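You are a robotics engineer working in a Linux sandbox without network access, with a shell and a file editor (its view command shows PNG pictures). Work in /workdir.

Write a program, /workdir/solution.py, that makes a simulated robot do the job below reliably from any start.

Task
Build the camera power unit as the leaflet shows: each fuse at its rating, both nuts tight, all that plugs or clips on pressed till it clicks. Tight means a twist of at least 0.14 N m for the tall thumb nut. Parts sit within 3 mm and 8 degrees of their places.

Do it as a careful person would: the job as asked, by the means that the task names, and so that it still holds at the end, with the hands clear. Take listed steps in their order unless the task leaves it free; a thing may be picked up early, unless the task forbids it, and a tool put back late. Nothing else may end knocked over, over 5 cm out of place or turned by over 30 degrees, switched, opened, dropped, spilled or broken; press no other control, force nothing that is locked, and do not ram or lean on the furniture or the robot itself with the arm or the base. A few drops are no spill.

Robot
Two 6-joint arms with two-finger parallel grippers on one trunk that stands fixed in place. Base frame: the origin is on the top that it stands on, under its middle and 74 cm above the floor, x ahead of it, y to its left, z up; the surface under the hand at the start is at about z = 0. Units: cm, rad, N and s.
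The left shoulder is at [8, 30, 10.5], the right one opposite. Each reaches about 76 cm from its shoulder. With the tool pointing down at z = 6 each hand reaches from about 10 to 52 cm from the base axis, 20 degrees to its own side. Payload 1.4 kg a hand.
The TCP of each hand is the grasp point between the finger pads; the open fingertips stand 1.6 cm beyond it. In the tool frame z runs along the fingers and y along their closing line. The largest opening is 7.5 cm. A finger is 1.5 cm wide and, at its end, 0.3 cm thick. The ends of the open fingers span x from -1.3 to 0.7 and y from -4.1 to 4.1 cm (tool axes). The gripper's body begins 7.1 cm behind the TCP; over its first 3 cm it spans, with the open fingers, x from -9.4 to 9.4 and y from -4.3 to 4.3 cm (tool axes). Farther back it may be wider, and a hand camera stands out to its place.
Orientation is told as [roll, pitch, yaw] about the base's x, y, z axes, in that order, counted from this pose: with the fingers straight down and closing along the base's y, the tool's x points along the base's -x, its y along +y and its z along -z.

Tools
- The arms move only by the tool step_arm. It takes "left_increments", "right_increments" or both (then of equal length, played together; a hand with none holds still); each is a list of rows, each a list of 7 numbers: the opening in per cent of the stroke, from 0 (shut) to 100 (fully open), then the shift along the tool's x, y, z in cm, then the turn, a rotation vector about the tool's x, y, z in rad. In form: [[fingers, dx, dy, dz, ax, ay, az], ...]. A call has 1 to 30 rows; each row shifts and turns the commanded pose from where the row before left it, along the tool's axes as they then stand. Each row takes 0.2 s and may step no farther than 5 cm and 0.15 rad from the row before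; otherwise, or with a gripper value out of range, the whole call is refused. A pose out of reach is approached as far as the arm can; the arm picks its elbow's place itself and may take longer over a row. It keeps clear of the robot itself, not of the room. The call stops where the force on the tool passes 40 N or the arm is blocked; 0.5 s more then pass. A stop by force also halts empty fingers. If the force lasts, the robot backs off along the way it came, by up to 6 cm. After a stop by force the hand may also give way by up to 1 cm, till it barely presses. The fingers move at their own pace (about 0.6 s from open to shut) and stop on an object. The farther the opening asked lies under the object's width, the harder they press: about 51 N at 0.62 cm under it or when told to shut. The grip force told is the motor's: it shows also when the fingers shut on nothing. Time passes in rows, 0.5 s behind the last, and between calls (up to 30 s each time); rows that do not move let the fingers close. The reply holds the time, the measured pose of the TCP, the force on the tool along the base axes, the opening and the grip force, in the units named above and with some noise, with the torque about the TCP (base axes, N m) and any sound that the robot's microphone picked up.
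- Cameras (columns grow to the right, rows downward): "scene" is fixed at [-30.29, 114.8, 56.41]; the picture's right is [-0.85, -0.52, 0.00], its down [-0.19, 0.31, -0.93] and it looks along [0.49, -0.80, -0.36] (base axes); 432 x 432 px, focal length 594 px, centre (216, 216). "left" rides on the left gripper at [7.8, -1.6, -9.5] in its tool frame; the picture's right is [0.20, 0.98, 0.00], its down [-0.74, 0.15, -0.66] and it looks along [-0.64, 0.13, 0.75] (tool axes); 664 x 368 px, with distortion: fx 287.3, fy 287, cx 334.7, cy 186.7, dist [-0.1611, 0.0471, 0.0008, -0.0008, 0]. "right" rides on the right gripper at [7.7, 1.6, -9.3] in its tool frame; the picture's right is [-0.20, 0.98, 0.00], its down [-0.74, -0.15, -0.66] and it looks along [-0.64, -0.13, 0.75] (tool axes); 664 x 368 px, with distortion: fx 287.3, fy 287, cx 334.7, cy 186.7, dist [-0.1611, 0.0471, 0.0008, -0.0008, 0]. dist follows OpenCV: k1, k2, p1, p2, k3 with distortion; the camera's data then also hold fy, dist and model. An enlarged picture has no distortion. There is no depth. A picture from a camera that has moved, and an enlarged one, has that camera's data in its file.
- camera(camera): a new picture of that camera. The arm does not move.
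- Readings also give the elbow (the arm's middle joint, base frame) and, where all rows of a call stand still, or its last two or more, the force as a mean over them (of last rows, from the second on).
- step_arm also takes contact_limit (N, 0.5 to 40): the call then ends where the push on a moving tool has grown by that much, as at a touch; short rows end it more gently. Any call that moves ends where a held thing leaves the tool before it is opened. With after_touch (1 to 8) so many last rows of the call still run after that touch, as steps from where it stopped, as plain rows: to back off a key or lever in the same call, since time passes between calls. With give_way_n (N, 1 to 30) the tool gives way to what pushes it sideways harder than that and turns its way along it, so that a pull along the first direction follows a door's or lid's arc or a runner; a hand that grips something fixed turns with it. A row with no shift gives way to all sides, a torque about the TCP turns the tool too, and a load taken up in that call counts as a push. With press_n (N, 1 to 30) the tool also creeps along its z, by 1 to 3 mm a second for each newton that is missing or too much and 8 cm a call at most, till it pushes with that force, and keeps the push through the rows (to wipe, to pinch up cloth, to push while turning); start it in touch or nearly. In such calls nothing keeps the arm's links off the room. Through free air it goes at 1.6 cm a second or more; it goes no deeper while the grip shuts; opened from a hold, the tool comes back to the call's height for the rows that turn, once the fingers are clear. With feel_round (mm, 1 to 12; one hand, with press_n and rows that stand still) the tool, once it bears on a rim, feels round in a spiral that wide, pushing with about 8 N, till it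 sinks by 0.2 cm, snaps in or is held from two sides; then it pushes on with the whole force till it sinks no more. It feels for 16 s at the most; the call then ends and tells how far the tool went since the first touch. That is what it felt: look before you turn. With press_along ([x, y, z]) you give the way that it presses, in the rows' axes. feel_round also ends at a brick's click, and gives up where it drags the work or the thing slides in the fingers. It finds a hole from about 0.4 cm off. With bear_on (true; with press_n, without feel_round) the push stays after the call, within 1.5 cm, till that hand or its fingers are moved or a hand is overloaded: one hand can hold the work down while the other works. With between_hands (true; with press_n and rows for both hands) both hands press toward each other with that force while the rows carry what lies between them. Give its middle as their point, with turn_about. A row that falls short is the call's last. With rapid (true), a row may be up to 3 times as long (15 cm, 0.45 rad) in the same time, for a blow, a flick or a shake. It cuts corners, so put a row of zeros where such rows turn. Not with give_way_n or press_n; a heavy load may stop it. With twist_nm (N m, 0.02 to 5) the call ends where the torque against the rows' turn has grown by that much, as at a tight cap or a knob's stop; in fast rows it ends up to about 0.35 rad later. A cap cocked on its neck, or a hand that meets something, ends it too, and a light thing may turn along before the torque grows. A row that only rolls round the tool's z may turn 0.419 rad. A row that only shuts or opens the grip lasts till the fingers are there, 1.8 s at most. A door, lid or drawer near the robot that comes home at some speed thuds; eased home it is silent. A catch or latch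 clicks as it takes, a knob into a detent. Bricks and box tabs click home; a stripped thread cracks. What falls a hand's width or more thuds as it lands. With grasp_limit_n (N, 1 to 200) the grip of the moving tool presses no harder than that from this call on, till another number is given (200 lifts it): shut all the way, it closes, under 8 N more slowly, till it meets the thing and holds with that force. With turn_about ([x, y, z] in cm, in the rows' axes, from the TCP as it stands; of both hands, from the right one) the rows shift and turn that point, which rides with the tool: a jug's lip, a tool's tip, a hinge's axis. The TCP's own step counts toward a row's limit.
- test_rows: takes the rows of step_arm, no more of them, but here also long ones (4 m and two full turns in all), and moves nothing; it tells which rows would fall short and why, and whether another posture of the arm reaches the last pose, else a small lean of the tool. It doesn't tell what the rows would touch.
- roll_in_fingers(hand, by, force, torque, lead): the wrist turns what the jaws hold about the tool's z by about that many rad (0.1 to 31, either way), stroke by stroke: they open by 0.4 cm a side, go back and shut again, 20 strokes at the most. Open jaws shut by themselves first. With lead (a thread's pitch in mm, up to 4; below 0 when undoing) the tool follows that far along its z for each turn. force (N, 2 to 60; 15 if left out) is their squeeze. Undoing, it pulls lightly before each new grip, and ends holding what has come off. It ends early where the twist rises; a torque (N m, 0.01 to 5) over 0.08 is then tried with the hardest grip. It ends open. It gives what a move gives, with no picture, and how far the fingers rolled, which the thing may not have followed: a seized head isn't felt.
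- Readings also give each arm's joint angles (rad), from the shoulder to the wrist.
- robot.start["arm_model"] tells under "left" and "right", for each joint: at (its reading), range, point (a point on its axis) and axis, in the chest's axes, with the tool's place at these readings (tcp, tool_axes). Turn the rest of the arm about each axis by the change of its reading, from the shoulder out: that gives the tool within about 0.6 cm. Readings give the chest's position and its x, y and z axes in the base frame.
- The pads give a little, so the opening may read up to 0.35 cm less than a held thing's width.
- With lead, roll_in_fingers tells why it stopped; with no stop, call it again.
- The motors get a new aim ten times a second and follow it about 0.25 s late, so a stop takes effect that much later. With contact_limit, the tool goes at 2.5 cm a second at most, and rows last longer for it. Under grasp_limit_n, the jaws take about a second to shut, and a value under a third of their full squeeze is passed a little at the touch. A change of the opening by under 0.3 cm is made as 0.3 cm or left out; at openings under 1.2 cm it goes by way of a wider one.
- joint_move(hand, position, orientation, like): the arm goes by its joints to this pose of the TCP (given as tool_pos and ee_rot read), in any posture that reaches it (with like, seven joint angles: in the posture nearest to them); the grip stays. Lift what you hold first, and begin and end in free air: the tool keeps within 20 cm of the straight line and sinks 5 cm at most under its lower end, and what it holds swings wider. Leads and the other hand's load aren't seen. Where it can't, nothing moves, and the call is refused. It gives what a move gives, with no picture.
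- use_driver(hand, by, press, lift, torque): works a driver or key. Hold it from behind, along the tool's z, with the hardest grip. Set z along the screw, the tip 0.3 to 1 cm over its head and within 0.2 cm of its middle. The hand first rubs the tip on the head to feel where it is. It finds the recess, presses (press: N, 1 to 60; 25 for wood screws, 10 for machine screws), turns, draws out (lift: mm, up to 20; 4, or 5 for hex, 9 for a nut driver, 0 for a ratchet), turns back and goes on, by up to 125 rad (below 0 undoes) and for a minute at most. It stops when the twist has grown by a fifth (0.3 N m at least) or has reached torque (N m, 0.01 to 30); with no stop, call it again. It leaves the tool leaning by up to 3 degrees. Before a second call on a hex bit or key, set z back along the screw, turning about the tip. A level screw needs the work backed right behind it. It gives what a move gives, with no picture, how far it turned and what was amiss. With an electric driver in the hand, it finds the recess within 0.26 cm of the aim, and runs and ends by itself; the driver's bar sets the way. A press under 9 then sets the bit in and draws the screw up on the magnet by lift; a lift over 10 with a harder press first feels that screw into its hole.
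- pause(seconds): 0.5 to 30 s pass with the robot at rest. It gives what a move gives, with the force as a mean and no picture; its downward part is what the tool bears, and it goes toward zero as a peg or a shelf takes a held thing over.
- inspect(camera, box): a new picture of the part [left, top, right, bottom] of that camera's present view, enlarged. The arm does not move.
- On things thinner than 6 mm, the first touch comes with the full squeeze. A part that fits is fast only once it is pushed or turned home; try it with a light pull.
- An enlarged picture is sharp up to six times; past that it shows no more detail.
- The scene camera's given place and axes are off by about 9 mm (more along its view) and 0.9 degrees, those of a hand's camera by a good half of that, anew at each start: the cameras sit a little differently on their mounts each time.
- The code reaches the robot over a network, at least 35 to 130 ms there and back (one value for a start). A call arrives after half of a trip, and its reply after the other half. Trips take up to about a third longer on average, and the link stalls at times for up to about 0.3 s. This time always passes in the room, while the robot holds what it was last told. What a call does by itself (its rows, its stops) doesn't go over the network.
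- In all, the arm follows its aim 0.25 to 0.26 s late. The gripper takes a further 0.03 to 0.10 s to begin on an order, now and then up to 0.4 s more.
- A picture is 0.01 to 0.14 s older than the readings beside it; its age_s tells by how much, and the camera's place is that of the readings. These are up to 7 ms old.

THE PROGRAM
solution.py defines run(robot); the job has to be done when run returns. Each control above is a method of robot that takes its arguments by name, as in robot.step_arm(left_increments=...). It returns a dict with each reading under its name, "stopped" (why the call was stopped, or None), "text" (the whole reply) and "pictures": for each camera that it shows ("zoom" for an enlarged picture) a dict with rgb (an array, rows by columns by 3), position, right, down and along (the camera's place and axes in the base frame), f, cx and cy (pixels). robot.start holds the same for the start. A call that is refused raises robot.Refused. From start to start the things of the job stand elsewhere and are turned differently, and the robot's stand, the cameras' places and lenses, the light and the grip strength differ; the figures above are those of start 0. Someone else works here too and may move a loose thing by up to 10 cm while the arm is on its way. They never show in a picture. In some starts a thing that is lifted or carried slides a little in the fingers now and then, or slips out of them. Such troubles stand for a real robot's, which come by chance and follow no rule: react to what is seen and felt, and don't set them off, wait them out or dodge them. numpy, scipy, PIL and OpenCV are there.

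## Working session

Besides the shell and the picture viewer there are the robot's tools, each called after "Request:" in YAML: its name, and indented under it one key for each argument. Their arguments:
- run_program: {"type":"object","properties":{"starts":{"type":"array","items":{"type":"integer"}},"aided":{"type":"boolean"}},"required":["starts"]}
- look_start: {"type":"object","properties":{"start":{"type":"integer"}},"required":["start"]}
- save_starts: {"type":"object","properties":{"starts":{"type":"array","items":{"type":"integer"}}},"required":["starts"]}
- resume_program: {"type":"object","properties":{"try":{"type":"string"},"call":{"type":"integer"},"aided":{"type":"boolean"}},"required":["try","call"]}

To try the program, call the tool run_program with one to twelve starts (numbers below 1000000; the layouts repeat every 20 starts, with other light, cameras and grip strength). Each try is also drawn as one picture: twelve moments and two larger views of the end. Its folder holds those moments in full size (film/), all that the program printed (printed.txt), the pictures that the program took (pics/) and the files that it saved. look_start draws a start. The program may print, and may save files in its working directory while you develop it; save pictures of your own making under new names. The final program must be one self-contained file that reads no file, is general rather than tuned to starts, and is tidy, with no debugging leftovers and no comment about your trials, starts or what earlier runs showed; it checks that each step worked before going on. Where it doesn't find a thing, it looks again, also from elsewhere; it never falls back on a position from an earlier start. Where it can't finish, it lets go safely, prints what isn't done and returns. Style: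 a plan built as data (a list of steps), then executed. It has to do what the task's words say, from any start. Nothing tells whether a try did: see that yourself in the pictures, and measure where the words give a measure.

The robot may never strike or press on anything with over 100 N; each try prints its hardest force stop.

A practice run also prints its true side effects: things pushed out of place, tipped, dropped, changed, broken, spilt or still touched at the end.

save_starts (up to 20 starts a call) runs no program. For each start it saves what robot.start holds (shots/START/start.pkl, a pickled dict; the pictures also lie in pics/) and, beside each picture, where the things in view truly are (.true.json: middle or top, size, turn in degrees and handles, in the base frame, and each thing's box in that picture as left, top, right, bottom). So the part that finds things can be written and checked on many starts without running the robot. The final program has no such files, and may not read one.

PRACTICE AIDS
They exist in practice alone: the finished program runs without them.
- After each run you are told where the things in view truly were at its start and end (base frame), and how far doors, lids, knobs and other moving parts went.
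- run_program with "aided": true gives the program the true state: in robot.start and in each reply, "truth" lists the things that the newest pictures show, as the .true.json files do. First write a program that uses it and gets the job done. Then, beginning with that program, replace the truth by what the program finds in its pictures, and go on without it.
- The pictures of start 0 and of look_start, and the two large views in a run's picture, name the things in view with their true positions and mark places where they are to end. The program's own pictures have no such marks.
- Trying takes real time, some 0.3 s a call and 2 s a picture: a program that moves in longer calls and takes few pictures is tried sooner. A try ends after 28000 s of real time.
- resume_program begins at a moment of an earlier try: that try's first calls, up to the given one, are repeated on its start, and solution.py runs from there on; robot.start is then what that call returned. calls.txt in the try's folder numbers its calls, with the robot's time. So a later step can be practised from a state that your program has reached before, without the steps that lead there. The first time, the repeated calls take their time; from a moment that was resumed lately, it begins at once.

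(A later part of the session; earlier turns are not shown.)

```bash
cd /workdir; cat src/h_grasp.py
```

```text
# ======================================================================== grasps, and chains of them

HANDOVER_COST, HANDOVER_ROOM, ELBOW_SPARE = 3.0, 0.4, np.array([0, 0, 0.28, 0, 0, 0])
HOVER, NUT_WIDTH, STROKE_STEP, TO_CAMERA = 2.5, 2.2, math.pi / 24, unit([7.8, 0, -10.5])
PAD = np.array([(x, 0, z) for z in np.arange(-1.1, 1.6, 0.09) for x in np.arange(-2.5, 1, 0.09)
                if np.interp(z, (-1.16, 1.6), (-2.5, -0.53)) < x < np.interp(z, (-1.16, 1.6), (0.9, 0.7))])


class Grasps:
    """The ways to hold a kind of part: tool poses in its frame, each with its width and a cost for a poor hold."""

    def __init__(self, kind):
        found = [self.on_faces(kind, *grip) for grip in kind.grips]
        self.tools, self.widths, self.costs = (np.concatenate(x) for x in zip(*found))
        self.costs += 30 * np.maximum(self.tools[:, 2, :3] @ TO_CAMERA - 0.85, 0) * (kind.fastening == "thread")

    @staticmethod
    def on_faces(kind, low, high, axis):
        centre, half, closing = (low + high) / 2, (high - low) / 2, np.eye(3)[axis]
        tools = []
        for sign, bearing in itertools.product((1, -1), np.arange(48) * math.pi / 24):
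            z = rot(closing * bearing) @ np.roll(closing, 1)
            turn = np.c_[np.cross(sign * closing, z), sign * closing, z]
            wide, _, deep = half @ np.abs(turn)
            aside = np.linspace(-0.7, 0.7, 5) * min(wide, 1.2) if wide < 4 else np.linspace(-4.5, 4.5, 7)
            aside = np.r_[aside, -wide - 0.25, wide + 0.1] if wide < 1.2 and axis < 2 else aside
            depths = np.arange(0.35, min(2 * deep + 0.3, 3.4), 0.11 + 0.06 * min(deep, 3)) - deep
            tools += [pose(turn, centre + turn @ (x, 0, depth - 1.6)) for x in aside for depth in depths]
        tools, width = np.array(tools), 2 * half[axis]
        touch = np.vstack([(np.abs(carried(some, PAD) - centre) <= half).all(2) for some in np.array_split(tools, 40)])
        moments = np.vstack([some @ np.c_[PAD, (PAD ** 2).sum(1)] for some in np.array_split(touch, 40)]) / (touch.sum(1)[:, None] + 1e-6)
        radius = np.sqrt(np.maximum(moments[:, 3] - (moments[:, :3] ** 2).sum(1), 0))
        middle = (tools[:, :3, :3] @ moments[:, :3, None])[..., 0] + tools[:, :3, 3]
        lever = np.linalg.norm((middle - kind.body.middle * Z)[:, :2], axis=1)
        costs = 0.35 / np.maximum(radius, 0.05) + 0.5 * lever / (0.5 + kind.body.radius / 2)
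        keep = radius > 0.17
        hand_at_work = np.vstack([hand_points(width + 0.6), Body(finger_pieces(width + 0.6, FINGER[:2])).outline(0.2)])
        for i in np.array_split(np.flatnonzero(keep), keep.sum() // 60 + 1):
            keep[i] = kind.body.clearance(carried(tools[i], hand_at_work).reshape(-1, 3), 0.3).reshape(len(i), -1).min(1) > 0.15
        return tools[keep], np.full(keep.sum(), width), costs[keep]


grasps = functools.lru_cache(None)(Grasps)


def open_gap(width, room):
    """How far the fingers stand apart round a part: with little (0), enough (1) or ample (2) room."""
    return min(width + (0.6, 1.1, 2.0)[room], STROKE)


def way_out(tools):
    """The steepest direction in which the open fingers slide off a part."""
    closing = tools[..., :3, 1]
    return unit(Z - closing * closing[..., 2:])


def fitting(relief, tools, points, levels):
    """For each of many tool poses, whether these points of the hand keep clear."""
    tools, points, fits = np.float32(tools), np.float32(points), np.ones(len(tools), bool)
    for share in (slice(0, None, 16), slice(2, None, 4), slice(None)):
        for some in np.array_split(np.flatnonzero(fits), fits.sum() * len(points[share]) // 60000 + 1):
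            fits[some] = relief.clear(carried(tools[some], points[share]), levels[share])
    return fits


def strain(arm, tools, widths, relief, taking, rise, watched=None):
    """A cost for each tool pose at a part: high where the arm or the hand has little room, or its camera a poor view of
    the watched place; infinite where it cannot be."""
    costs, steep = np.full(len(tools), np.inf), tools[:, 2, :3] @ TO_CAMERA
    i = np.flatnonzero((tools[:, 2, 2] < -0.3) & (np.abs(tools[:, 2, 1]) < 0.75))
    for width in np.unique(widths[i]):
        some = i[widths[i] == width]
        some = some[fitting(relief, tools[some], hand_points(open_gap(width, 0))[::12], HAND_LEVELS[::12])]
        over = tools[some].copy()
        over[:, :3, 3] += rise * way_out(over)
        q = arm.linkage.joints(np.array([tools[some], over]))
        spare = np.minimum(q - arm.low - ELBOW_SPARE, arm.high - q).min((0, 2))
        some, q, spare = some[spare > 0.05], q[0, spare > 0.05], spare[spare > 0.05]
        fits = fitting(relief, tools[some], hand_points(open_gap(width, 0)), HAND_LEVELS)
        fits[fits] = relief.clear(carried(tools[some[fits]], hand_points(width)[HAND_LEVELS < 2]), 0)
        some, spare, (cameras, joints) = some[fits], spare[fits], arm.linkage.shape(q[fits])
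        cost = 0.05 / spare + 1.5 * np.maximum(1.25 - q[fits, 2], 0) + 0.5 * (1 + tools[some, 2, 2]) + 1.5 * np.maximum(0.45 - steep[some], 0)
        if watched is not None:
            cost += 3.0 * ~relief.in_sight(cameras[:, :3, 3] + taking * HOVER * Z, watched)
        fits = relief.clear(arm.link_points(joints), -1) & arm.clear_of_itself(cameras, joints)
        some = some[fits]
        costs[some] = cost[fits]
        for more, cramped in enumerate((0.85, 0.24, 0.12) if taking else (0.9, 0.4, 0.2), not taking):
            fits = fitting(relief, tools[some], hand_points(open_gap(width, int(taking))), HAND_LEVELS + more)
            costs[some[~fits]] += cramped
            some = some[fits]
    return costs


class Stop:
    """A pose where a part is taken or let go, with the cost of each grasp there for each arm.

    From a pose that is tipped about an axis, the part falls onto the stop that is given as then.
    """

    def __init__(self, arms, part, at, taking=True, sunk=False, risk=0.0, then=None, axis=None):
        kind, ways = part.kind, grasps(part.kind)
        self.at, self.choices, self.sunk, self.risk, self.then, self.costs, self.turns = at, at @ kind.alike, sunk, risk, then or self, {}, {}
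        tools, widths = (self.choices[:, None] @ ways.tools).reshape(-1, 4, 4), np.tile(ways.widths, len(kind.alike))
        some = np.flatnonzero(np.abs(tools[:, :3, 1] @ axis) > 0.9) if then else slice(None)
        relief, watched = arms[0].scene.relief(part), apply(at, part.body.middle)
        watched[2] = max(relief.height(watched, 4) + 0.2, watched[2] * taking)
        for arm in arms:
            costs = np.full((len(kind.alike), len(ways.tools)), np.inf)
            costs.ravel()[some] = strain(arm, tools[some], widths[some], relief, taking, max(HOVER, sunk * kind.entry + 1), watched)
            fits = np.flatnonzero(np.isfinite(costs) * (sunk and not taking and kind.fastening == "click"))
            costs.ravel()[fits] += (0.3 + 1.4 * kind.rest) * self.handicap(arm, tools[fits])
            self.costs[arm], self.turns[arm] = costs.min(0), costs.argmin(0)

    @staticmethod
    def handicap(arm, tools):
        """A cost for tool poses in which the arm cannot push a plug home, or sees it too flatly or steeply."""
        steep = tools[:, 2, :3] @ TO_CAMERA
        return 0.3 * np.maximum(28 - arm.strength(tools), 0) + 8 * np.maximum(0.55 - steep, 0) + 15 * np.maximum(steep - 0.86, 0)

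    def pose(self, arm, grasp):
        return self.choices[self.turns[arm][grasp]]

    def tipped(self, part):
        """The stops at which the part stands on one of its edges and falls onto this one."""
        corners = apply(self.at, part.body.corners)
        for axis in (sign * axis for axis in self.at[:3, :3].T for sign in (1, -1) if abs(axis[2]) < 0.1):
            turn = spin(axis * min(0.4, 0.6 * math.atan2(np.ptp(corners @ np.cross(axis, Z)), np.ptp(corners[:, 2]))))
            edge = corners[apply(turn, corners)[:, 2].argmin()]
            yield Stop(list(self.costs), part, shift(edge) @ turn @ shift(-edge) @ self.at, False, risk=0.8, then=self, axis=axis)


class Hold:
    """One leg of a part's way: the arm, the part's pose in its hand, the poses where it takes it and lets it go, and how it then falls."""

    def __init__(self, arm, part, grasp, start, goal, sunk=False, falls=EYE):
        ways = grasps(part.kind)
        self.arm, self.part, self.start, self.goal, self.sunk, self.falls = arm, part, start, goal, sunk, falls
        self.at, self.width, self.support = inv(ways.tools[grasp]), ways.widths[grasp], 0.0
        self.similar = np.einsum("kij,ij->k", ways.tools[:, :3, :3], ways.tools[grasp, :3, :3]) > 2.85


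def awkwardness(arm, places):
    """How far places are from the distance at which an arm works best."""
    return np.abs(np.linalg.norm((places - arm.linkage.foot[:3, 3])[:, :2], axis=1) - 27)


def spots(arms, part, near):
    """Free, flat places to put a part down on its way: one for each arm and one for both."""
    relief, reach = arms[0].scene.relief(part), part.body.radius + 0.7
    grid = np.stack(np.meshgrid(np.arange(-19, 15.0), np.arange(-34, 35.0), [0.0]), -1).reshape(-1, 3)
    around = np.array([r * spin(Z * a)[:3, 0] for r in np.arange(0, reach + 0.3, 0.3) for a in np.arange(24) * math.pi / 12])
    heights = relief.height(grid[:, None] + around)
    grid[:, 2] = heights[:, 0]
    grid = grid[(np.ptp(heights, axis=1) < 0.05) & (grid[:, 2] < BOARD_TOP + 0.1)]
    clutter = sum(np.minimum(relief.height(grid, level) - grid[:, 2], 5) for level in (-2, -1))
    off = [awkwardness(arm, grid) for arm in arms]
    return [grid[np.argmin(clutter + 0.3 * o + 0.04 * np.linalg.norm(grid - near, axis=1))] for o in (*off, np.max(off, 0))]


def lying_poses(part, place, yaws):
    """The poses in which a part lies steadily at a place."""
    turns = (yaws @ part.kind.rests[:part.kind.steady, None]).reshape(-1, 3, 3)
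    found = [pose(turn, place) @ shift(-part.body.middle) for turn in turns]
    return [shift(Z * (place[2] - apply(at, part.body.corners)[:, 2].min())) @ at for at in found]


def lying_stops(arms, part):
    yaws = YAWS[::3] if len(part.kind.alike) == 1 else YAWS[:18:3]
    return [Stop(near, part, at) for place, near in zip(spots(arms, part, part.middle), ([arms[0]], [arms[1]], arms))
            for at in lying_poses(part, place, yaws)]


def plan_holds(arms, part, seat):
    """The cheapest chain of holds that brings a part from where it lies to its seat; empty if there is none."""
    ways = grasps(part.kind)
    first, last = Stop(arms, part, part.at), Stop(arms, part, seat, taking=False, sunk=True)
    if not any(np.isfinite(costs).any() for costs in first.costs.values()):
        return []
    chains = {first: (0.0, [])}

    def extend(stops):
        """Add one more hold to the chains; gives the cost of the best one that ends in the seat."""
        for arm in arms:
            known = [stop for stop in chains if arm in stop.costs and stop is not last]
            table = np.array([chains[stop][0] + stop.costs[arm] for stop in known])
            taken = table.min(0) + ways.costs + part.shunned + 1
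            for stop in (stop for stop in stops + [last] if arm in stop.costs):
                total = taken + stop.costs[arm] + stop.risk
                grasp = total.argmin()
                if total[grasp] < chains.get(stop.then, (np.inf,))[0]:
                    source = known[table[:, grasp].argmin()]
                    hold = Hold(arm, part, grasp, source.pose(arm, grasp), stop.pose(arm, grasp), stop.sunk, stop.then.at @ inv(stop.at))
                    chains[stop.then] = total[grasp], chains[source][1] + [hold]
        return chains.get(last, (np.inf,))[0]

    one_hold = 1.3 + ways.costs.min()
    if extend([]) > 2 * one_hold + 0.3:
        lying = lying_stops(arms, part)
        stops = lying + [Stop(arms, part, at, sunk=True, risk=0.8) for at in arms[0].scene.vacant_holders(part)]
        if min(extend(stops) for _ in range(4)) > 3 * one_hold + 2:
            stops += [tipped for stop in lying[::2] for tipped in stop.tipped(part)]
            for _ in range(4):
                extend(stops)
    note("plan", part.name, last in chains and (round(chains[last][0], 2), [(h.arm.side[0], h.sunk, *(round(float((p @ inv(h.at))[2, :3] @ TO_CAMERA), 2) for p in (h.start, h.goal))) for h in chains[last][1]]))
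    best = chains.get(last, (np.inf, []))
    if best[0] > 2 * one_hold + HANDOVER_COST:
        best = min(best, plan_handover(arms, part, first, last), key=lambda plan: plan[0])
        note("   with handover", round(best[0], 2), len(best[1]))
    return best[1]


def grasp_pairs(part, give_costs, take_costs):
    """Pairs of grasps that leave each other room, and the taker a view of the part; each after its cost."""
    ways = grasps(part.kind)
    give, take = (np.argsort(costs + RANDOM.uniform(0, 4, len(costs)))[:min(np.isfinite(costs).sum(), most)]
                  for costs, most in ((give_costs, 150), (take_costs, 200)))
    takers = [np.array([apply(ways.tools[b], hand_points(ways.widths[b] + more)[HAND_OUTLINE]) for b in take]) for more in (0, 1.1)]
    for a in give if len(take) else ():
        undo, room = inv(ways.tools[a]), np.full(len(take), 1.0)
        for taker_open, taker_back, giver_open, giver_back in ((0, 0, 0, 0), (1, 0, 0, 0), (1, 1.5, 0, 0), (1, 3.5, 0, 0),
                                                               (0, 0, 0.6, 0), (0, 0, 0.6, 1.5), (0, 0, 0.6, 3.5)):
            fits, giver = room > HANDOVER_ROOM, hand(round(ways.widths[a] + giver_open, 1))
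            placed = apply(undo, takers[taker_open][fits] - taker_back * ways.tools[take[fits], None, :3, 2]) + giver_back * Z
            room[fits] = np.minimum(room[fits], giver.clearance(placed.reshape(-1, 3), 1.0).reshape(placed.shape[:2]).min(1))
        costs = give_costs[a] + take_costs[take] + np.where(room > HANDOVER_ROOM, 4 * (1 - room), np.inf)
        giver = hand(round(ways.widths[a], 1))
        for k in np.argsort(costs)[:min((room > HANDOVER_ROOM).sum(), 4)]:
            eye = apply(undo @ ways.tools[take[k]], 12 * TO_CAMERA - 4 * Z)
            rays = apply(undo, part.kind.points) - eye
            hidden = np.mean(giver.cast(eye, unit(rays))[0] < np.linalg.norm(rays, axis=1))
            yield costs[k] + 4 * hidden ** 2, a, take[k]


def plan_handover(arms, part, first, last):
    """Two holds that meet in the air, and their cost."""
    ways, relief = grasps(part.kind), arms[0].scene.relief(part)
    pairs = [(*pair, giver, taker) for giver, taker in itertools.permutations(arms)
             for pair in grasp_pairs(part, first.costs[giver] + ways.costs + part.shunned, last.costs[taker] + ways.costs)]
    for cost, a, b, giver, taker in sorted(pairs, key=lambda pair: pair[0])[:60]:
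        meetings = poses(Rotation.random(4000, RANDOM).as_matrix(), RANDOM.uniform((-16, -22, 10), (2, 22, 20), (4000, 3)))
        tools = [(arm, meetings @ ways.tools[grasp] @ shift(-back * Z)) for arm, grasp in ((giver, a), (taker, b)) for back in (0, 5)]
        q = [arm.linkage.joints(tool) for arm, tool in tools]
        spare = np.min([np.minimum(some - arm.low - ELBOW_SPARE, arm.high - some).min(1) for (arm, _), some in zip(tools, q)], 0)
        beside = np.clip(np.maximum(CHASSIS.low - meetings[:, :3, 3], meetings[:, :3, 3] - CHASSIS.high)[:, :2].max(1), 0, 6)
        merits = np.minimum(spare, 0.4) + 0.03 * beside + 0.15 * np.min([tool[:, 2, :3] @ TO_CAMERA for _, tool in tools], 0) - 9 * (spare < 0.2)
        for i in np.argsort(-merits)[:min((spare > 0.2).sum(), 20)]:
            links = [arm.link_points(arm.linkage.shape(some[i, None])[1])[0] for (arm, _), some in zip(tools, q)]
            points = np.vstack([apply(tool[i], hand_points(4)) for _, tool in tools])
            if points[:, 2].min() > 9 and relief.clear(points - 2 * Z, -2) and relief.clear(np.vstack(links), -1) \
                    and all(arm.clear_of_itself(*arm.linkage.shape(some[i, None]))[0] for (arm, _), some in zip(tools, q)) \
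                    and np.linalg.norm(links[0][:, None] - links[2], axis=2).min() > 16:
                return cost + HANDOVER_COST, [Hold(giver, part, a, first.pose(giver, a), meetings[i], None),
                                              Hold(taker, part, b, meetings[i], last.pose(taker, b), True)]
    return np.inf, []


def plan_shove(arms, part):
    """The arm, the pose of its shut fingers and their way, to shove a part to where it has more room."""
    scene, points, lengths = arms[0].scene, apply(part.at, part.kind.points), np.arange(0, 5.1, 0.25)
    under, over, shoves = scene.relief(part), scene.relief(), []
    for heading in YAWS[:, :, 0]:
        moved = points + lengths[:, None, None] * heading
        ground = under.height(moved)
        bump = np.maximum(ground - moved[..., 2], 0).max(1)
        clutter = np.mean([np.minimum(under.height(moved, level) - ground.min(1, keepdims=True), 2) for level in (5, 6, 7)], (0, 2))
        clutter += 0.02 * lengths + 9 * (np.maximum.accumulate(bump) > bump[0] + 0.06) + 9 * (lengths < 1)
        clutter += 0.06 * np.min([awkwardness(arm, moved.mean(1)) for arm in arms], 0)
        behind = part.middle + heading * (((points - part.middle) @ heading).min() - 0.55)
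        behind[2] = max(under.height(behind, 4) + 0.1, points[:, 2].min()) + 0.1
        if behind[2] < points[:, 2].max() - 0.25 and clutter.min() < 9:
            shoves.append((clutter.min() + RANDOM.uniform(0, 0.1 * part.misses), behind, heading, lengths[clutter.argmin()] + 0.3))
    for _, tip, heading, length in sorted(shoves, key=lambda shove: shove[0]):
        facing = [rot(Z * (math.atan2(heading[1], heading[0]) + yaw)) for yaw in np.arange(-9, 9) * math.pi / 9 if abs(math.cos(yaw)) < 0.6]
        turns = np.array([turn @ rot(Y * lean) @ rot(X * cant) @ TOOL_DOWN
                          for turn in facing for lean in (0, -0.25, 0.25, -0.5, 0.5) for cant in (0, -0.3, 0.3)])
        tools = poses(turns, tip + Z * 0.6 * np.abs(turns[:, 2, :1]) - turns @ FINGERTIP)
        stages = [(over, 0.3 * Z)] + [(under, share * length * heading + 0.2 * Z) for share in (0.3, 0.65, 1)]
        costs = {arm: sum(strain(arm, shift(by) @ tools, np.full(len(tools), -0.5), relief, False, HOVER) for relief, by in stages)
                 + 8 * np.abs(turns[:, 2, 0]) for arm in arms}
        arm = min(costs, key=lambda arm: costs[arm].min())
        if np.isfinite(costs[arm].min()):
            note("shove", part.name, part.middle, heading * length, arm.side)
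            return arm, tools[costs[arm].argmin()], heading * length
    raise Trouble("there is no room to grip it or to shove it")


def plan_stroke(arms, part, seat):
    """The arm and the tool poses of the longest clockwise turn about a nut in its seat."""
    yaws, strokes = np.array([spin(-Z * k * STROKE_STEP) for k in range(48)]), []
    for arm, lean in itertools.product(arms, np.arange(-5, 6) * 0.13):
        turn = rot(Y * lean) @ TOOL_DOWN
        tip = Z * (part.body.high[2] - 0.8 + 0.55 * abs(lean)) + 0.25 * turn[:, 2] * (1, 1, 0)
        tools = seat @ yaws @ pose(turn, tip - turn @ FINGERTIP)
        fits = np.isfinite(strain(arm, tools, np.full(48, NUT_WIDTH + 0.6), arm.scene.relief(part), True, HOVER))
        runs = np.array([np.argmin(np.r_[np.roll(fits, -k), False]) for k in range(48)])
        count = min(runs.max(), 26)
        strokes.append((count - 8 * abs(lean), arm, np.roll(tools, -runs.argmax() - (runs.max() - count) // 2, 0)[:count]))
    _, arm, tools = max(strokes, key=lambda stroke: stroke[0])
    if len(tools) < 6:
        raise Trouble("there is no room to turn it")
    return arm, tools
```

```bash
cd /workdir; cat src/j_hands.py
```

```text
# ======================================================================== handling the parts

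TRIES, PATIENCE = 30, 4200  # for one part, and seconds for the job
THREAD_LENGTH, PITCH, TIGHT = 0.55, 0.088, 0.25
DOWNWARD = np.array([yaw @ rot(Y * lean) @ TOOL_DOWN for yaw in YAWS for lean in (-0.3, 0, 0.3)])
PUSHES = ((9, 0), (16, 0), (22, 0), (26, 0), (30, 0), (30, 0.05), (34, 0), (34, 0.04))  # N, and rad of rocking


class Worker(Lookout):
    def carry_out(self, plan):
        """Work at the first step that is not done, till all are."""
        while to_do := [step for step in plan if not step.part.seated]:
            part, place = to_do[0]
            if part.tries == TRIES or max(arm.reply["time_s"] for arm in self.arms) > PATIENCE:
                raise Trouble(f"the {part.name} could not be brought to its place")
            part.tries += 1
            try:
                self.advance(part, place)
            except (Trouble, ValueError) as trouble:
                print(f"{part.name}: {trouble}")
                self.recover()
                part.sure, part.misses = part.seated, part.misses + 1
            self.clear_up_doubts()

    def advance(self, part, place):
        """Bring a part nearer to its seat, or fasten it there."""
        seat = self.scene.chassis @ shift(place)
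        if part.at is None and part.last_seen is not None and norm((part.last_seen - seat[:3, 3])[:2]) < 2.5:
            part.at = seat
        self.locate(part)
        seat = self.scene.chassis @ shift(place)
        if self.stands_in(part, seat):
            return self.fasten(part, seat)
        holds = plan_holds(self.arms, part, seat) if part.misses % 4 < 3 else []
        if not holds:
            part.misses += 1
            return self.shove(part)
        used = holds[:1 + (holds[0].sunk is None)]
        try:
            self.take(used[0])
            if len(used) > 1:
                self.hand_over(*used)
            self.put(used[-1], used == holds)
        except Trouble:
            part.shunned += 0.5 * sum(hold.similar for hold in used)
            raise

    def stands_in(self, part, seat):
        """Whether a part is in its seat, if not yet all the way down, and it is worth fastening it there."""
        height = part.at[2, 3] - seat[2, 3]
        most = min(part.kind.entry + 0.05, 1.0) if part.kind.fastening and not part.presses else 0.25
        aside = 0.25 if part.presses else 0.4
        return height < most and part.presses < 2 and self.scene.same(part.kind, part.at, shift(height * Z) @ seat, aside, 0.15)

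    def fasten(self, part, seat):
        if part.kind.fastening == "click":
            self.press_home(part, seat)
        elif part.kind.fastening == "thread":
            self.screw_down(part, seat)
        self.scene.seat(part, seat)

    def recover(self):
        """Lift the hands clear and empty them."""
        for arm in self.arms:
            with contextlib.suppress(Trouble):
                if not self.still_held(arm) and arm.opening == 0 and arm.gap > 0.2:
                    arm.open_to(arm.gap + 0.8)
                self.lift_clear(arm)
        for arm, attempt in itertools.product(self.arms, range(6)):
            if self.still_held(arm):
                with contextlib.suppress(Trouble):
                    self.lift_clear(arm)
                    self.set_down(arm, 0.3 + attempt) if attempt < 5 else self.lower_load(arm)

    def withdraw(self):
        """Leave the work, with empty hands."""
        for arm in self.arms:
            with contextlib.suppress(Trouble):
                self.recover()
                self.make_room(arm)

    @staticmethod
    def lift_clear(arm, gap=None):
        """Lift a hand till it is clear of everything, also with the fingers at another gap."""
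        for _ in range(3):
            if not all(arm.free(arm.posture(arm.tool)[None], 0.0, 5, 0.3, some)[0] for some in (None, gap)):
                arm.rise(1.5)

    def shove(self, part):
        """Move a part that lies too cramped to be gripped."""
        arm, tool, way = plan_shove(self.arms, part)
        self.hover(arm, shift(Z * np.ptp(apply(part.at, part.body.corners)[:, 2])) @ tool, 0)
        view, found = self.sight(arm, part, part.at, 0.15, 0.03)
        part.sure = False
        if found.support < 0.16:
            raise Trouble("it does not lie where it was seen")
        tool = shift((apply(self.scene.settled(part, found.at, view.eye), part.body.middle) - part.middle) * (1, 1, 0)) @ tool
        arm.glide(tool)
        part.at = shift(way * (1 - 0.3 / norm(way))) @ part.at
        arm.follow([arm.aim_for(shift(share * way) @ tool) for share in (0.25, 0.5, 0.75, 1)], 0.3, contact_limit=15)
        note("shoved", step_between(shift(way) @ tool, arm.tool), arm.reply[arm.side + "_ft_force"])
        arm.slide(shift(-0.2 * unit(way) + 0.2 * Z) @ arm.tool, shift(HOVER * Z) @ arm.tool)

    # ---- seeing

    def sight(self, arm, part, at, along, about, axes=np.eye(3)):
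        """Fit a part that is expected at a pose in a new enlarged view."""
        view = arm.look(apply(at, part.body.middle), part.body.radius + 2 * np.max(along) + 0.2)
        view.own = [own for own in view.own if own[0] is not part.body]
        around, spread = self.scene.ground + self.scene.solids(part), spread_of(at, along, about, part.body.middle, axes)
        found = max((fit([view], part.body, at, spread * share, around) for share in (1, 1, 0.25)), key=lambda f: f.support)
        note("sight", part.name, round(found.support, 2), found.count, apply(found.at, part.body.middle) - apply(at, part.body.middle),
             rotvec(found.at[:3, :3] @ at[:3, :3].T))
        keep(view, part, found.at, "sight")
        return view, found

    @staticmethod
    def still_held(arm):
        """Whether the load is still between the fingers; if not, it counts as lost."""
        hold = arm.load
        if hold and arm.gap < 0.45 * hold.width:
            hold.part.last_seen, arm.load = arm.tool[:3, 3] * (1, 1, 0), None
        return arm.load is not None

    def check_hold(self, arm, along, about):
        """See how the load sits in the fingers; gives the view. Unless little doubt is given, it may have turned far."""
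        hold, part = arm.load, arm.load.part
        if not self.still_held(arm):
            raise Trouble("it slipped out of the fingers")
        view = arm.look(apply(arm.tool @ hold.at, part.body.middle), part.body.radius + 0.8)
        at, around, pads = arm.tool @ hold.at, self.scene.ground + self.scene.solids(), apply(inv(hold.at), 0.8 * Z)

        def fitted(along, about, turned=0.0):
            guess = at @ shift(pads) @ spin(turned * hold.at[1, :3]) @ shift(-pads)
            spread = spread_of(guess, (along, 0.05, min(along, 0.02 + along ** 2)), (0.02, about, 0.02), pads,
                               arm.tool[:3, :3] @ turn_onto(Z, -TO_CAMERA))
            return fit([view], part.body, guess, spread, around)

        found = max((fitted(along * share, about * share) for share in (1, 1, 0.5)), key=lambda f: f.support)
        if found.support < max(0.8 * hold.support, 0.25):
            turns = (0, 0, 0, 0.35, -0.35, 0.7, -0.7)[:7 if about > 0.03 else 2]
            found = max([found] + [wide for wide in (fitted(0.3, 0.2, turned) for turned in turns)
                                   if wide.support > 1.2 * found.support and norm(apply(wide.at, pads) - apply(at, pads)) < 0.9],
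                        key=lambda f: f.support)
        seen = inv(arm.tool) @ found.at
        note("in hand", part.name, round(found.support, 2), found.count, apply(seen, part.body.middle) - apply(hold.at, part.body.middle),
             rotvec(seen[:3, :3] @ hold.at[:3, :3].T), "gap", arm.gap)
        keep(view, part, found.at, "hand")
        if found.support > 0.2:
            hold.at, hold.support = seen, found.support
        if part.kind is GUARD and self.scene.contest(part, arm.tool @ hold.at, view) < -2.5:
            hold.at = hold.at @ GUARD.twin
            raise Trouble("it is held the wrong way up")
        return view

    # ---- taking

    def hover(self, arm, tool, gap):
        """Bring an empty hand over a pose, and see where it truly is."""
        self.make_room(arm)
        self.lift_clear(arm, gap)
        arm.open_to(gap)
        arm.travel_to(shift(HOVER * way_out(tool)) @ tool)
        self.check_scene(arm)

    def check_scene(self, arm):
        arm.anchor(arm.look())
        if self.scene.upset:
            raise Trouble("something has been moved")

    def take(self, hold):
        arm, part, grip = hold.arm, hold.part, inv(hold.at)
        room = np.cumprod([self.scene.relief(part).clear(apply(hold.start @ grip, hand_points(open_gap(hold.width, room))), HAND_LEVELS + room - 1)
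                           for room in (1, 2)]).sum()
        self.hover(arm, hold.start @ grip, open_gap(hold.width, room))
        view, found = self.sight(arm, part, hold.start, 0.15, (0.03, 0.03, 0.06))
        part.sure = False
        if found.support < 0.16:
            raise Trouble("it does not lie where it was seen")
        before, sight = part.middle, unit(view.eye - part.middle)
        part.at = self.scene.settled(part, found.at, view.eye, False)
        part.at = shift(np.clip(1 - sight[2] / 0.6, 0, 0.7) * ((before - part.middle) @ sight) * sight) @ part.at
        tool = part.at @ grip
        arm.glide(tool, way_out(tool), stop=-0.1)
        note("at part", step_between(tool, arm.tool), arm.reply[arm.side + "_ft_force"])
        self.grip(hold, part.at)
        upright, part.at = part.at[2, 2] > 0.95, None
        if upright:
            arm.slide(shift((part.kind.entry + 0.5) * Z) @ arm.tool, pace=0.7)
        arm.rise(HOVER - 1.0 * upright)
        self.check_hold(arm, 0.15, 0.1)

    @staticmethod
    def grip(hold, at, slack=0.4):
        """Shut the fingers on a part that is at this pose."""
        arm, planned = hold.arm, inv(hold.at)[:3, 3]
        held = inv(arm.tool) @ at
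        arm.open_to(0, grasp_limit_n=hold.part.kind.squeeze)
        note("gripped", arm.gap, hold.width, arm.reply[arm.side + "_gripper_force"])
        if abs(arm.gap - hold.width + 0.08) > slack or arm.gap < 0.45 * hold.width:
            arm.open_to(max(open_gap(hold.width, 1), arm.gap + 0.6))
            arm.slide(arm.tool @ shift(-HOVER * Z))
            raise Trouble("the grip missed it")
        hold.at, arm.load = shift(-apply(held, planned)[1] * Y) @ held, hold

    def hand_over(self, give, take):
        giver, taker = give.arm, take.arm
        giver.travel_to(give.goal @ inv(give.at))
        giver.anchor(giver.look())
        self.check_hold(giver, 0.06, 0.04)
        taker.open_to(open_gap(take.width, 1))
        taker.travel_to(giver.tool @ give.at @ inv(take.at) @ shift(-4 * Z), room=0.5)
        try:
            self.reach_for(give, take, 0.08)
        except Trouble:
            self.check_hold(giver, 0.1, 0.1)
            taker.slide(giver.tool @ give.at @ inv(take.at) @ shift(-4 * Z))
            self.reach_for(give, take, 0.3)
        giver.load = None
        giver.open_to(open_gap(give.width, 0))
        giver.slide(giver.tool @ shift(-5 * Z))
        self.check_hold(taker, 0.15, 0.05)
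        self.make_room(taker)

    def reach_for(self, give, take, deeper):
        """Grip the load of the other hand."""
        giver, taker, part = give.arm, take.arm, give.part
        taker.anchor(taker.look())
        at = giver.tool @ give.at
        found = self.sight(taker, part, at, (0.2, 0.2, 0.01), 0.03, turn_onto(Z, unit(taker.camera[:3, 3] - apply(at, part.body.middle))))[1]
        if found.support < 0.15:
            raise Trouble("the other hand did not see it")
        tool, giver.drift = found.at @ inv(take.at), found.at @ inv(at) @ giver.drift
        for back in (2.5, 1.5):
            taker.slide(tool @ shift(-back * Z))
        if abs((giver.tool[:3, :3] @ TO_CAMERA) @ (taker.tool[:3, :3] @ TO_CAMERA)) < 0.38:
            self.guide(giver, taker)
        taker.glide(tool, -tool[:3, 2], 1.2, -deeper)
        note("at part", step_between(tool, taker.tool), "over")
        self.grip(take, found.at, 0.16)

    def guide(self, giver, taker):
        """The taker sees poorly how far off the load is, so the giver looks where the taker's fingers are."""
        view, fingers = giver.look(apply(taker.tool, 0.5 * Z), 2.8), Body(finger_pieces(taker.gap, FINGER[:3]))
        view.own = [giver.hand_solid(False), *giver.carried()]
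        spread = spread_of(taker.tool, (0.1, 0.1, 0.3), 0.008, FINGERTIP, taker.tool[:3, :3] @ turn_onto(Z, -TO_CAMERA))
        found = max((fit([view], fingers, taker.tool, spread * share, self.scene.ground + self.scene.solids()) for share in (1, 1, 0.25)),
                    key=lambda f: f.support)
        note("guide", round(found.support, 2), found.count, turn_onto(Z, -TO_CAMERA).T @ step_between(taker.tool, found.at)[:3],
             "cos", round(unit(view.eye - taker.tool[:3, 3]) @ taker.tool[:3, :3] @ TO_CAMERA, 2))
        keep(view, fingers, found.at, "guide")
        if found.support > 0.3 and found.count > 40:
            taker.drift = found.at @ inv(taker.tool) @ taker.drift

    # ---- putting

    def put(self, hold, for_good=False):
        """Bring the load to the goal of its hold and let it go there."""
        arm, part, kind, clicks = hold.arm, hold.part, hold.part.kind, self.scene.clicks
        self.make_room(arm)
        arm.travel_to(shift(max(HOVER, hold.sunk * kind.entry + 1) * Z) @ hold.goal @ inv(hold.at))
        if hold.sunk:
            self.check_scene(arm)
            self.insert(arm, kind.fastening if for_good else None)
        else:
            arm.anchor(arm.look())
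            self.check_hold(arm, 0.06, 0.04)
            with contextlib.suppress(Trouble):
                arm.glide(hold.goal @ inv(hold.at), Z, 0.8, -0.1)
        self.let_go(arm)
        if for_good and kind.fastening == "click" and self.scene.clicks > clicks:
            return self.scene.seat(part, hold.goal)
        view, found = self.sight(arm, part, part.at, 0.15, 0.05)
        if found.support > 0.2:
            part.at = found.at if for_good else self.scene.settled(part, found.at, view.eye)
            part.sure = bool(kind.fastening) if for_good else np.allclose(hold.falls, EYE) and (hold.sunk or kind.lean(part.at) < 0.05)
        note("left at", step_between(hold.goal, found.at), "sure", part.sure)

    def set_down(self, arm, chance):
        """Put the load down on a free spot, so that it lies steadily if that can be."""
        hold, part = arm.load, arm.load.part
        free, anyhow = spots(self.arms, part, arm.tool[:3, 3]), []
        for spot, turn in itertools.product(free, DOWNWARD):
            at = pose(turn) @ hold.at
            lowest = min(apply(at, part.body.corners)[:, 2].min(), (FINGER_POINTS @ turn[2]).min() - 0.3)
            anyhow.append(shift(spot - apply(at, part.body.middle) * (1, 1, 0) - lowest * Z) @ at)
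        places = np.array(anyhow + [at for spot in free for at in lying_poses(part, spot, YAWS)])
        tools = places @ inv(hold.at)
        costs = strain(arm, tools, np.full(len(places), hold.width), self.scene.relief(), False, HOVER)
        costs += 2.5 * (np.arange(len(costs)) < len(anyhow)) + 8 * np.maximum(tools[:, 2, 2] + 0.7, 0) + RANDOM.uniform(0, chance, len(costs))
        if np.isinf(costs).all():
            raise Trouble("there is no room to put it down")
        hold.goal, hold.falls, hold.sunk = places[costs.argmin()], EYE, False
        self.put(hold)
        part.sure = False

    def lower_load(self, arm):
        """Let the load go right here, as low as the hand can get."""
        tools = np.array([shift(-depth * Z) @ arm.tool for depth in np.arange(0, 40, 0.3)])
        arm.slide(tools[max(arm.free(arm.linkage.joints(tools), 0.0, 2, 0.0).argmin() - 1, 0)])
        self.let_go(arm)

    @staticmethod
    def let_go(arm):
        hold = arm.load
        hold.part.at, hold.part.presses, arm.load = hold.falls @ arm.tool @ hold.at, 0, None
        arm.open_to(open_gap(hold.width, 0))
        depth = apply(hold.part.at, hold.part.body.corners)[:, 2].max() - apply(arm.tool, FINGERTIP)[2]
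        arm.rise(np.clip(depth + 1, HOVER, 4.5))

    def take_bearing(self, arm):
        """See the load and the bench round its goal in one picture."""
        view = self.check_hold(arm, 0.04, 0.02)
        spread = spread_of(EYE, 0.06, 0.004, arm.load.goal[:3, 3])
        found = fit([view], self.scene.bench, EYE, spread, [(TABLE, EYE), *self.scene.solids(), *arm.carried()])
        if found.support > 0.2:
            arm.drift = inv(found.at) @ arm.drift
        note("  bearing", round(found.support, 2)) if found.support < 0.3 else None  # dev

    def line_up(self, arm, aside):
        """Bring the load just over its socket, by what the camera shows of both."""
        hold = arm.load
        for over in (0.8, 0.25, 0.25, 0.25):
            goal = shift(aside + (hold.part.kind.entry + over) * Z) @ hold.goal
            arm.approach(goal @ inv(hold.at))
            read = step_between(goal, arm.tool @ hold.at)  # dev
            self.take_bearing(arm)
            note("line up", read[:3], step_between(goal, arm.tool @ hold.at))
            tool = shift(0.15 * Z) @ hold.goal @ inv(hold.at)
            if not (self.scene.relief().clear(apply(tool, hand_points(hold.width)), HAND_LEVELS - 1) and arm.reaches(arm.linkage.joints(tool), -0.04)):
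                raise Trouble("it has slid in the fingers")
            if over < 0.5 and norm((arm.tool @ hold.at - goal)[:2, 3]) < 0.07:
                return

    @staticmethod
    def height(arm):
        """How far the load is over its goal."""
        hold = arm.load
        return (arm.tool @ hold.at)[2, 3] - hold.goal[2, 3]

    def bear(self, arm, level, force=0.0, stir=0.0, aside=np.zeros(3)):
        """Aim the load at a level over its goal, with more force or after circling about; gives the height that it comes to."""
        hold = arm.load
        goal = shift(aside + max(level, -0.25) * Z) @ hold.goal
        circle = [shift(stir * math.cos(a), stir * math.sin(a), 0) @ goal @ spin(Z * 0.05 * stir * math.sin(2 * a))
                  for a in np.arange(10 * (stir > 0)) * math.pi / 3]
        arm.follow([arm.aim_for(at @ inv(hold.at), force) for at in circle + [goal]], 1.5 if force or stir else 0.3)
        note("  bear", round(level, 2), round(force), stir, "->", step_between(hold.goal, arm.tool @ hold.at), arm.reply[arm.side + "_ft_force"])
        if not self.still_held(arm):
            raise Trouble("it slipped out of the fingers")
        return self.height(arm)

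    def sink(self, arm, rest):
        """Let the load down under a light push, if it will go to the height where it should rest."""
        height, stirs, aside, hold = self.height(arm), [0.3, 0.55], np.zeros(3), arm.load
        while True:
            before, height = height, self.bear(arm, max(height - 0.85, rest - 0.4), aside=aside)
            while height > max(before - 0.4, rest + 0.25) and stirs:
                height = self.bear(arm, min(height, before) - 0.5, stir=stirs.pop(0))
            if height > before - 0.4 or height < rest + 0.2:
                return
            aside = np.clip(aside - 0.6 * (arm.tool @ hold.at - hold.goal)[:3, 3] * (1, 1, 0), -0.25, 0.25)

    def has_entered(self, arm, rest):
        """Whether the load is plainly in its socket; None where the free way in is too short to tell, but it may be."""
        hold, kind = arm.load, arm.load.part.kind
        self.take_bearing(arm)
        at, way = arm.tool @ hold.at, kind.entry - rest
        sight, off = unit(arm.camera[:3, 3] - at[:3, 3]), at[:3, 3] - hold.goal[:3, 3] - rest * Z
        note("  stands at", step_between(hold.goal, at), "sight", sight, "rest", rest)
        if norm(off[:2]) > 0.45 or not self.scene.same(kind, at, hold.goal, 9, 0.15):
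            return False
        if off[2] < (0.55 * min(way, 1) if way > 0.3 else -0.25):
            return True
        return None if way < 0.3 and norm(off - np.clip(off @ sight, -0.35, 0.35) * sight) < 0.22 else False

    def learn_from_rim(self, arm):
        """A picture tells poorly how far off the load is; the height at which it bears on the socket's rim tells it."""
        hold, at = arm.load, arm.tool @ arm.load.at
        sight, over = unit(arm.camera[:3, 3] - at[:3, 3]), self.height(arm) - hold.part.kind.entry
        if -0.35 < over < 0.7:
            hold.at = inv(arm.tool) @ shift(np.clip(-0.7 * over / max(sight[2], 0.3), -0.3, 0.3) * sight) @ at

    def push(self, arm, tool, foot):
        """Press straight down along the upright through a tool pose, ever harder and rocking about a foot, until there is a click."""
        clicks, unloaded, most, point = self.scene.clicks, arm.drift, arm.strength(tool), apply(tool, arm.point)
        for force, rock in dict.fromkeys((min(force, most), rock) for force, rock in PUSHES):
            before = arm.tool
            level = shift(Z * (apply(before, arm.point) - point)[2])
            tilts = [spin(rock * (X * math.cos(a) + Y * math.sin(a))) for a in np.arange(12 * (rock > 0)) * math.pi / 5]
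            aims = [arm.aim_for(level @ shift(foot) @ tilt @ shift(-foot) @ tool, force) for tilt in tilts + [EYE]]
            if not arm.follow(aims + aims[-1:], 1.5):
                arm.drift = unloaded
                return
            if self.scene.clicks == clicks:
                arm.anchor_under_load(before)
            off = apply(arm.tool, arm.point) - point
            note("  pushed", round(force), rock, off, rotvec(arm.tool[:3, :3] @ tool[:3, :3].T), arm.reply[arm.side + "_ft_force"])
            if self.scene.clicks > clicks or norm(off[:2]) > 0.45 or off[2] < -0.5:
                break
        arm.drift = unloaded
        arm.follow([arm.aim_for(shift(Z * (self.scene.clicks == clicks) * max(off[2], 0)) @ tool, 1.0)] * 2, 1.5)

    def insert(self, arm, fastening):
        """Put the load into its socket, and push it in as hard as the arm can with this hold."""
        hold, kind, clicks, pushes = arm.load, arm.load.part.kind, self.scene.clicks, 0
        rest = {"click": kind.rest, "thread": THREAD_LENGTH, None: 0.0}[fastening]
        for attempt in range(7):
            self.line_up(arm, RANDOM.normal(0, 0.02 * attempt, 3) * (1, 1, 0))
            self.sink(arm, rest)
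            entered = self.has_entered(arm, rest)
            if fastening == "click" and self.scene.clicks == clicks and (entered is None or entered and arm.strength(arm.tool) > 22):
                self.push(arm, hold.goal @ inv(hold.at), hold.goal[:3, 3])
                pushes += 1
                if self.scene.clicks == clicks:
                    entered = self.has_entered(arm, rest)
                    entered = entered or entered is None and pushes > 2 and arm.strength(arm.tool) < 26
            if self.scene.clicks > clicks:
                return
            if not entered:
                self.learn_from_rim(arm)
                arm.follow([arm.aim_for(shift(np.clip(kind.entry + 0.8 - self.height(arm), 0.8, kind.entry + 1) * Z) @ arm.tool)], 0.5)
            if entered or fastening == "click" and self.height(arm) < kind.entry - 0.1:
                self.bear(arm, self.height(arm), 1.0)
                return
            self.check_hold(arm, 0.08, 0.06)
        raise Trouble("it does not go in")

    def screw_down(self, part, seat):
        """Turn a nut that stands on its stud, stroke by stroke, till it is tight."""
        arm, tools = plan_stroke(self.arms, part, seat)
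        height, gap = np.clip(part.at[2, 3] - seat[2, 3], 0, THREAD_LENGTH), NUT_WIDTH + 1.6
        note("stroke", arm.side, len(tools), "lean", round(math.acos(-tools[0, 2, 2]), 2), "height", height)
        self.hover(arm, shift(height * Z) @ tools[0], gap)
        arm.slide(shift((height + 0.9) * Z) @ tools[0])
        part.sure = False
        for stroke in range(int(100 / STROKE_STEP / len(tools))):
            if stroke % 4 == 0:
                height += 0.5 * (self.nut_height(arm, part, seat, height) - height)
            way = shift(height * Z) @ tools
            for _ in range(2):
                if arm.slide(way[0], pace=0.7) and norm(apply(arm.tool, FINGERTIP) - apply(way[0], FINGERTIP)) < 0.25:
                    break
            arm.open_to(0, grasp_limit_n=30)
            if abs(arm.gap - NUT_WIDTH) > 0.4:
                raise Trouble("the grip missed it")
            turned = arm.follow([arm.aim_for(tool, 1.0) for tool in way[1:-3]], twist_nm=0.15)
            step, twists = np.einsum("kij,ij->k", way[:-3, :3, :3], arm.tool[:3, :3]).argmax(), [0, 0]
            note("  stroke", stroke, turned, step, step_between(way[step], arm.tool)[:3], arm.twist, round(height, 2))
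            if (not turned or arm.twist > 0.7 * TIGHT) and arm.gap > NUT_WIDTH - 0.4:
                arm.open_to(0, grasp_limit_n=200)
                for k, step in enumerate((step + 2, step + 3)):
                    arm.follow([arm.aim_for(way[step])] * 3, 0.3)
                    twists[k] = arm.twist
                note("  twist", twists)
            arm.open_to(gap)
            if np.mean(twists) > TIGHT:
                height = self.nut_height(arm, part, seat, height)
                arm.rise(HOVER)
                if height > 0.3:
                    raise Trouble("it binds before it is down")
                return
            arm.slide(*way[step::-1], pace=4)
            height = max(height - PITCH * step * STROKE_STEP / (2 * math.pi), 0)
        raise Trouble("it does not get tight")

    def nut_height(self, arm, part, seat, expected):
        arm.anchor(arm.look())
        found = self.sight(arm, part, shift(expected * Z) @ seat, 0.15, 0.03)[1]
        if found.support < 0.16 or norm((found.at - seat)[:2, 3]) > 0.5:
            raise Trouble("it is not on its stud")
        part.at = shift(np.clip(found.at[2, 3] - seat[2, 3], 0, THREAD_LENGTH) * Z) @ seat
        return part.at[2, 3] - seat[2, 3]

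    def press_home(self, part, seat):
        """Press on a part from above, with shut fingers, until it clicks."""
        top = seat[:3, 3] + Z * (part.body.high[2] + (part.at - seat)[2, 3])
        tools = poses(DOWNWARD, top - DOWNWARD @ FINGERTIP)
        costs = {arm: strain(arm, shift(0.6 * Z) @ tools, np.zeros(len(tools)), self.scene.relief(), False, HOVER) for arm in self.arms}
        costs = {arm: cost + 30 / arm.strength(tools) + RANDOM.uniform(0, 0.3 * part.presses, len(cost)) for arm, cost in costs.items()}
        arm = min(costs, key=lambda arm: costs[arm].min())
        if np.isinf(costs[arm].min()):
            raise Trouble("there is no room to press on it")
        tool, clicks = tools[costs[arm].argmin()], self.scene.clicks
        self.hover(arm, tool, 0)
        arm.glide(tool, Z, 1.2, 0.3)
        arm.follow([arm.aim_for(shift(-0.35 * Z) @ tool)], 0.3)
        part.presses, part.sure = part.presses + 1, False
        self.push(arm, shift(Z * (seat - part.at)[2, 3]) @ tool, seat[:3, 3])
        arm.rise(HOVER)
        note("pressed home", self.scene.clicks > clicks)
        if self.scene.clicks <= clicks and not part.clicked:
            raise Trouble("it does not click")
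```

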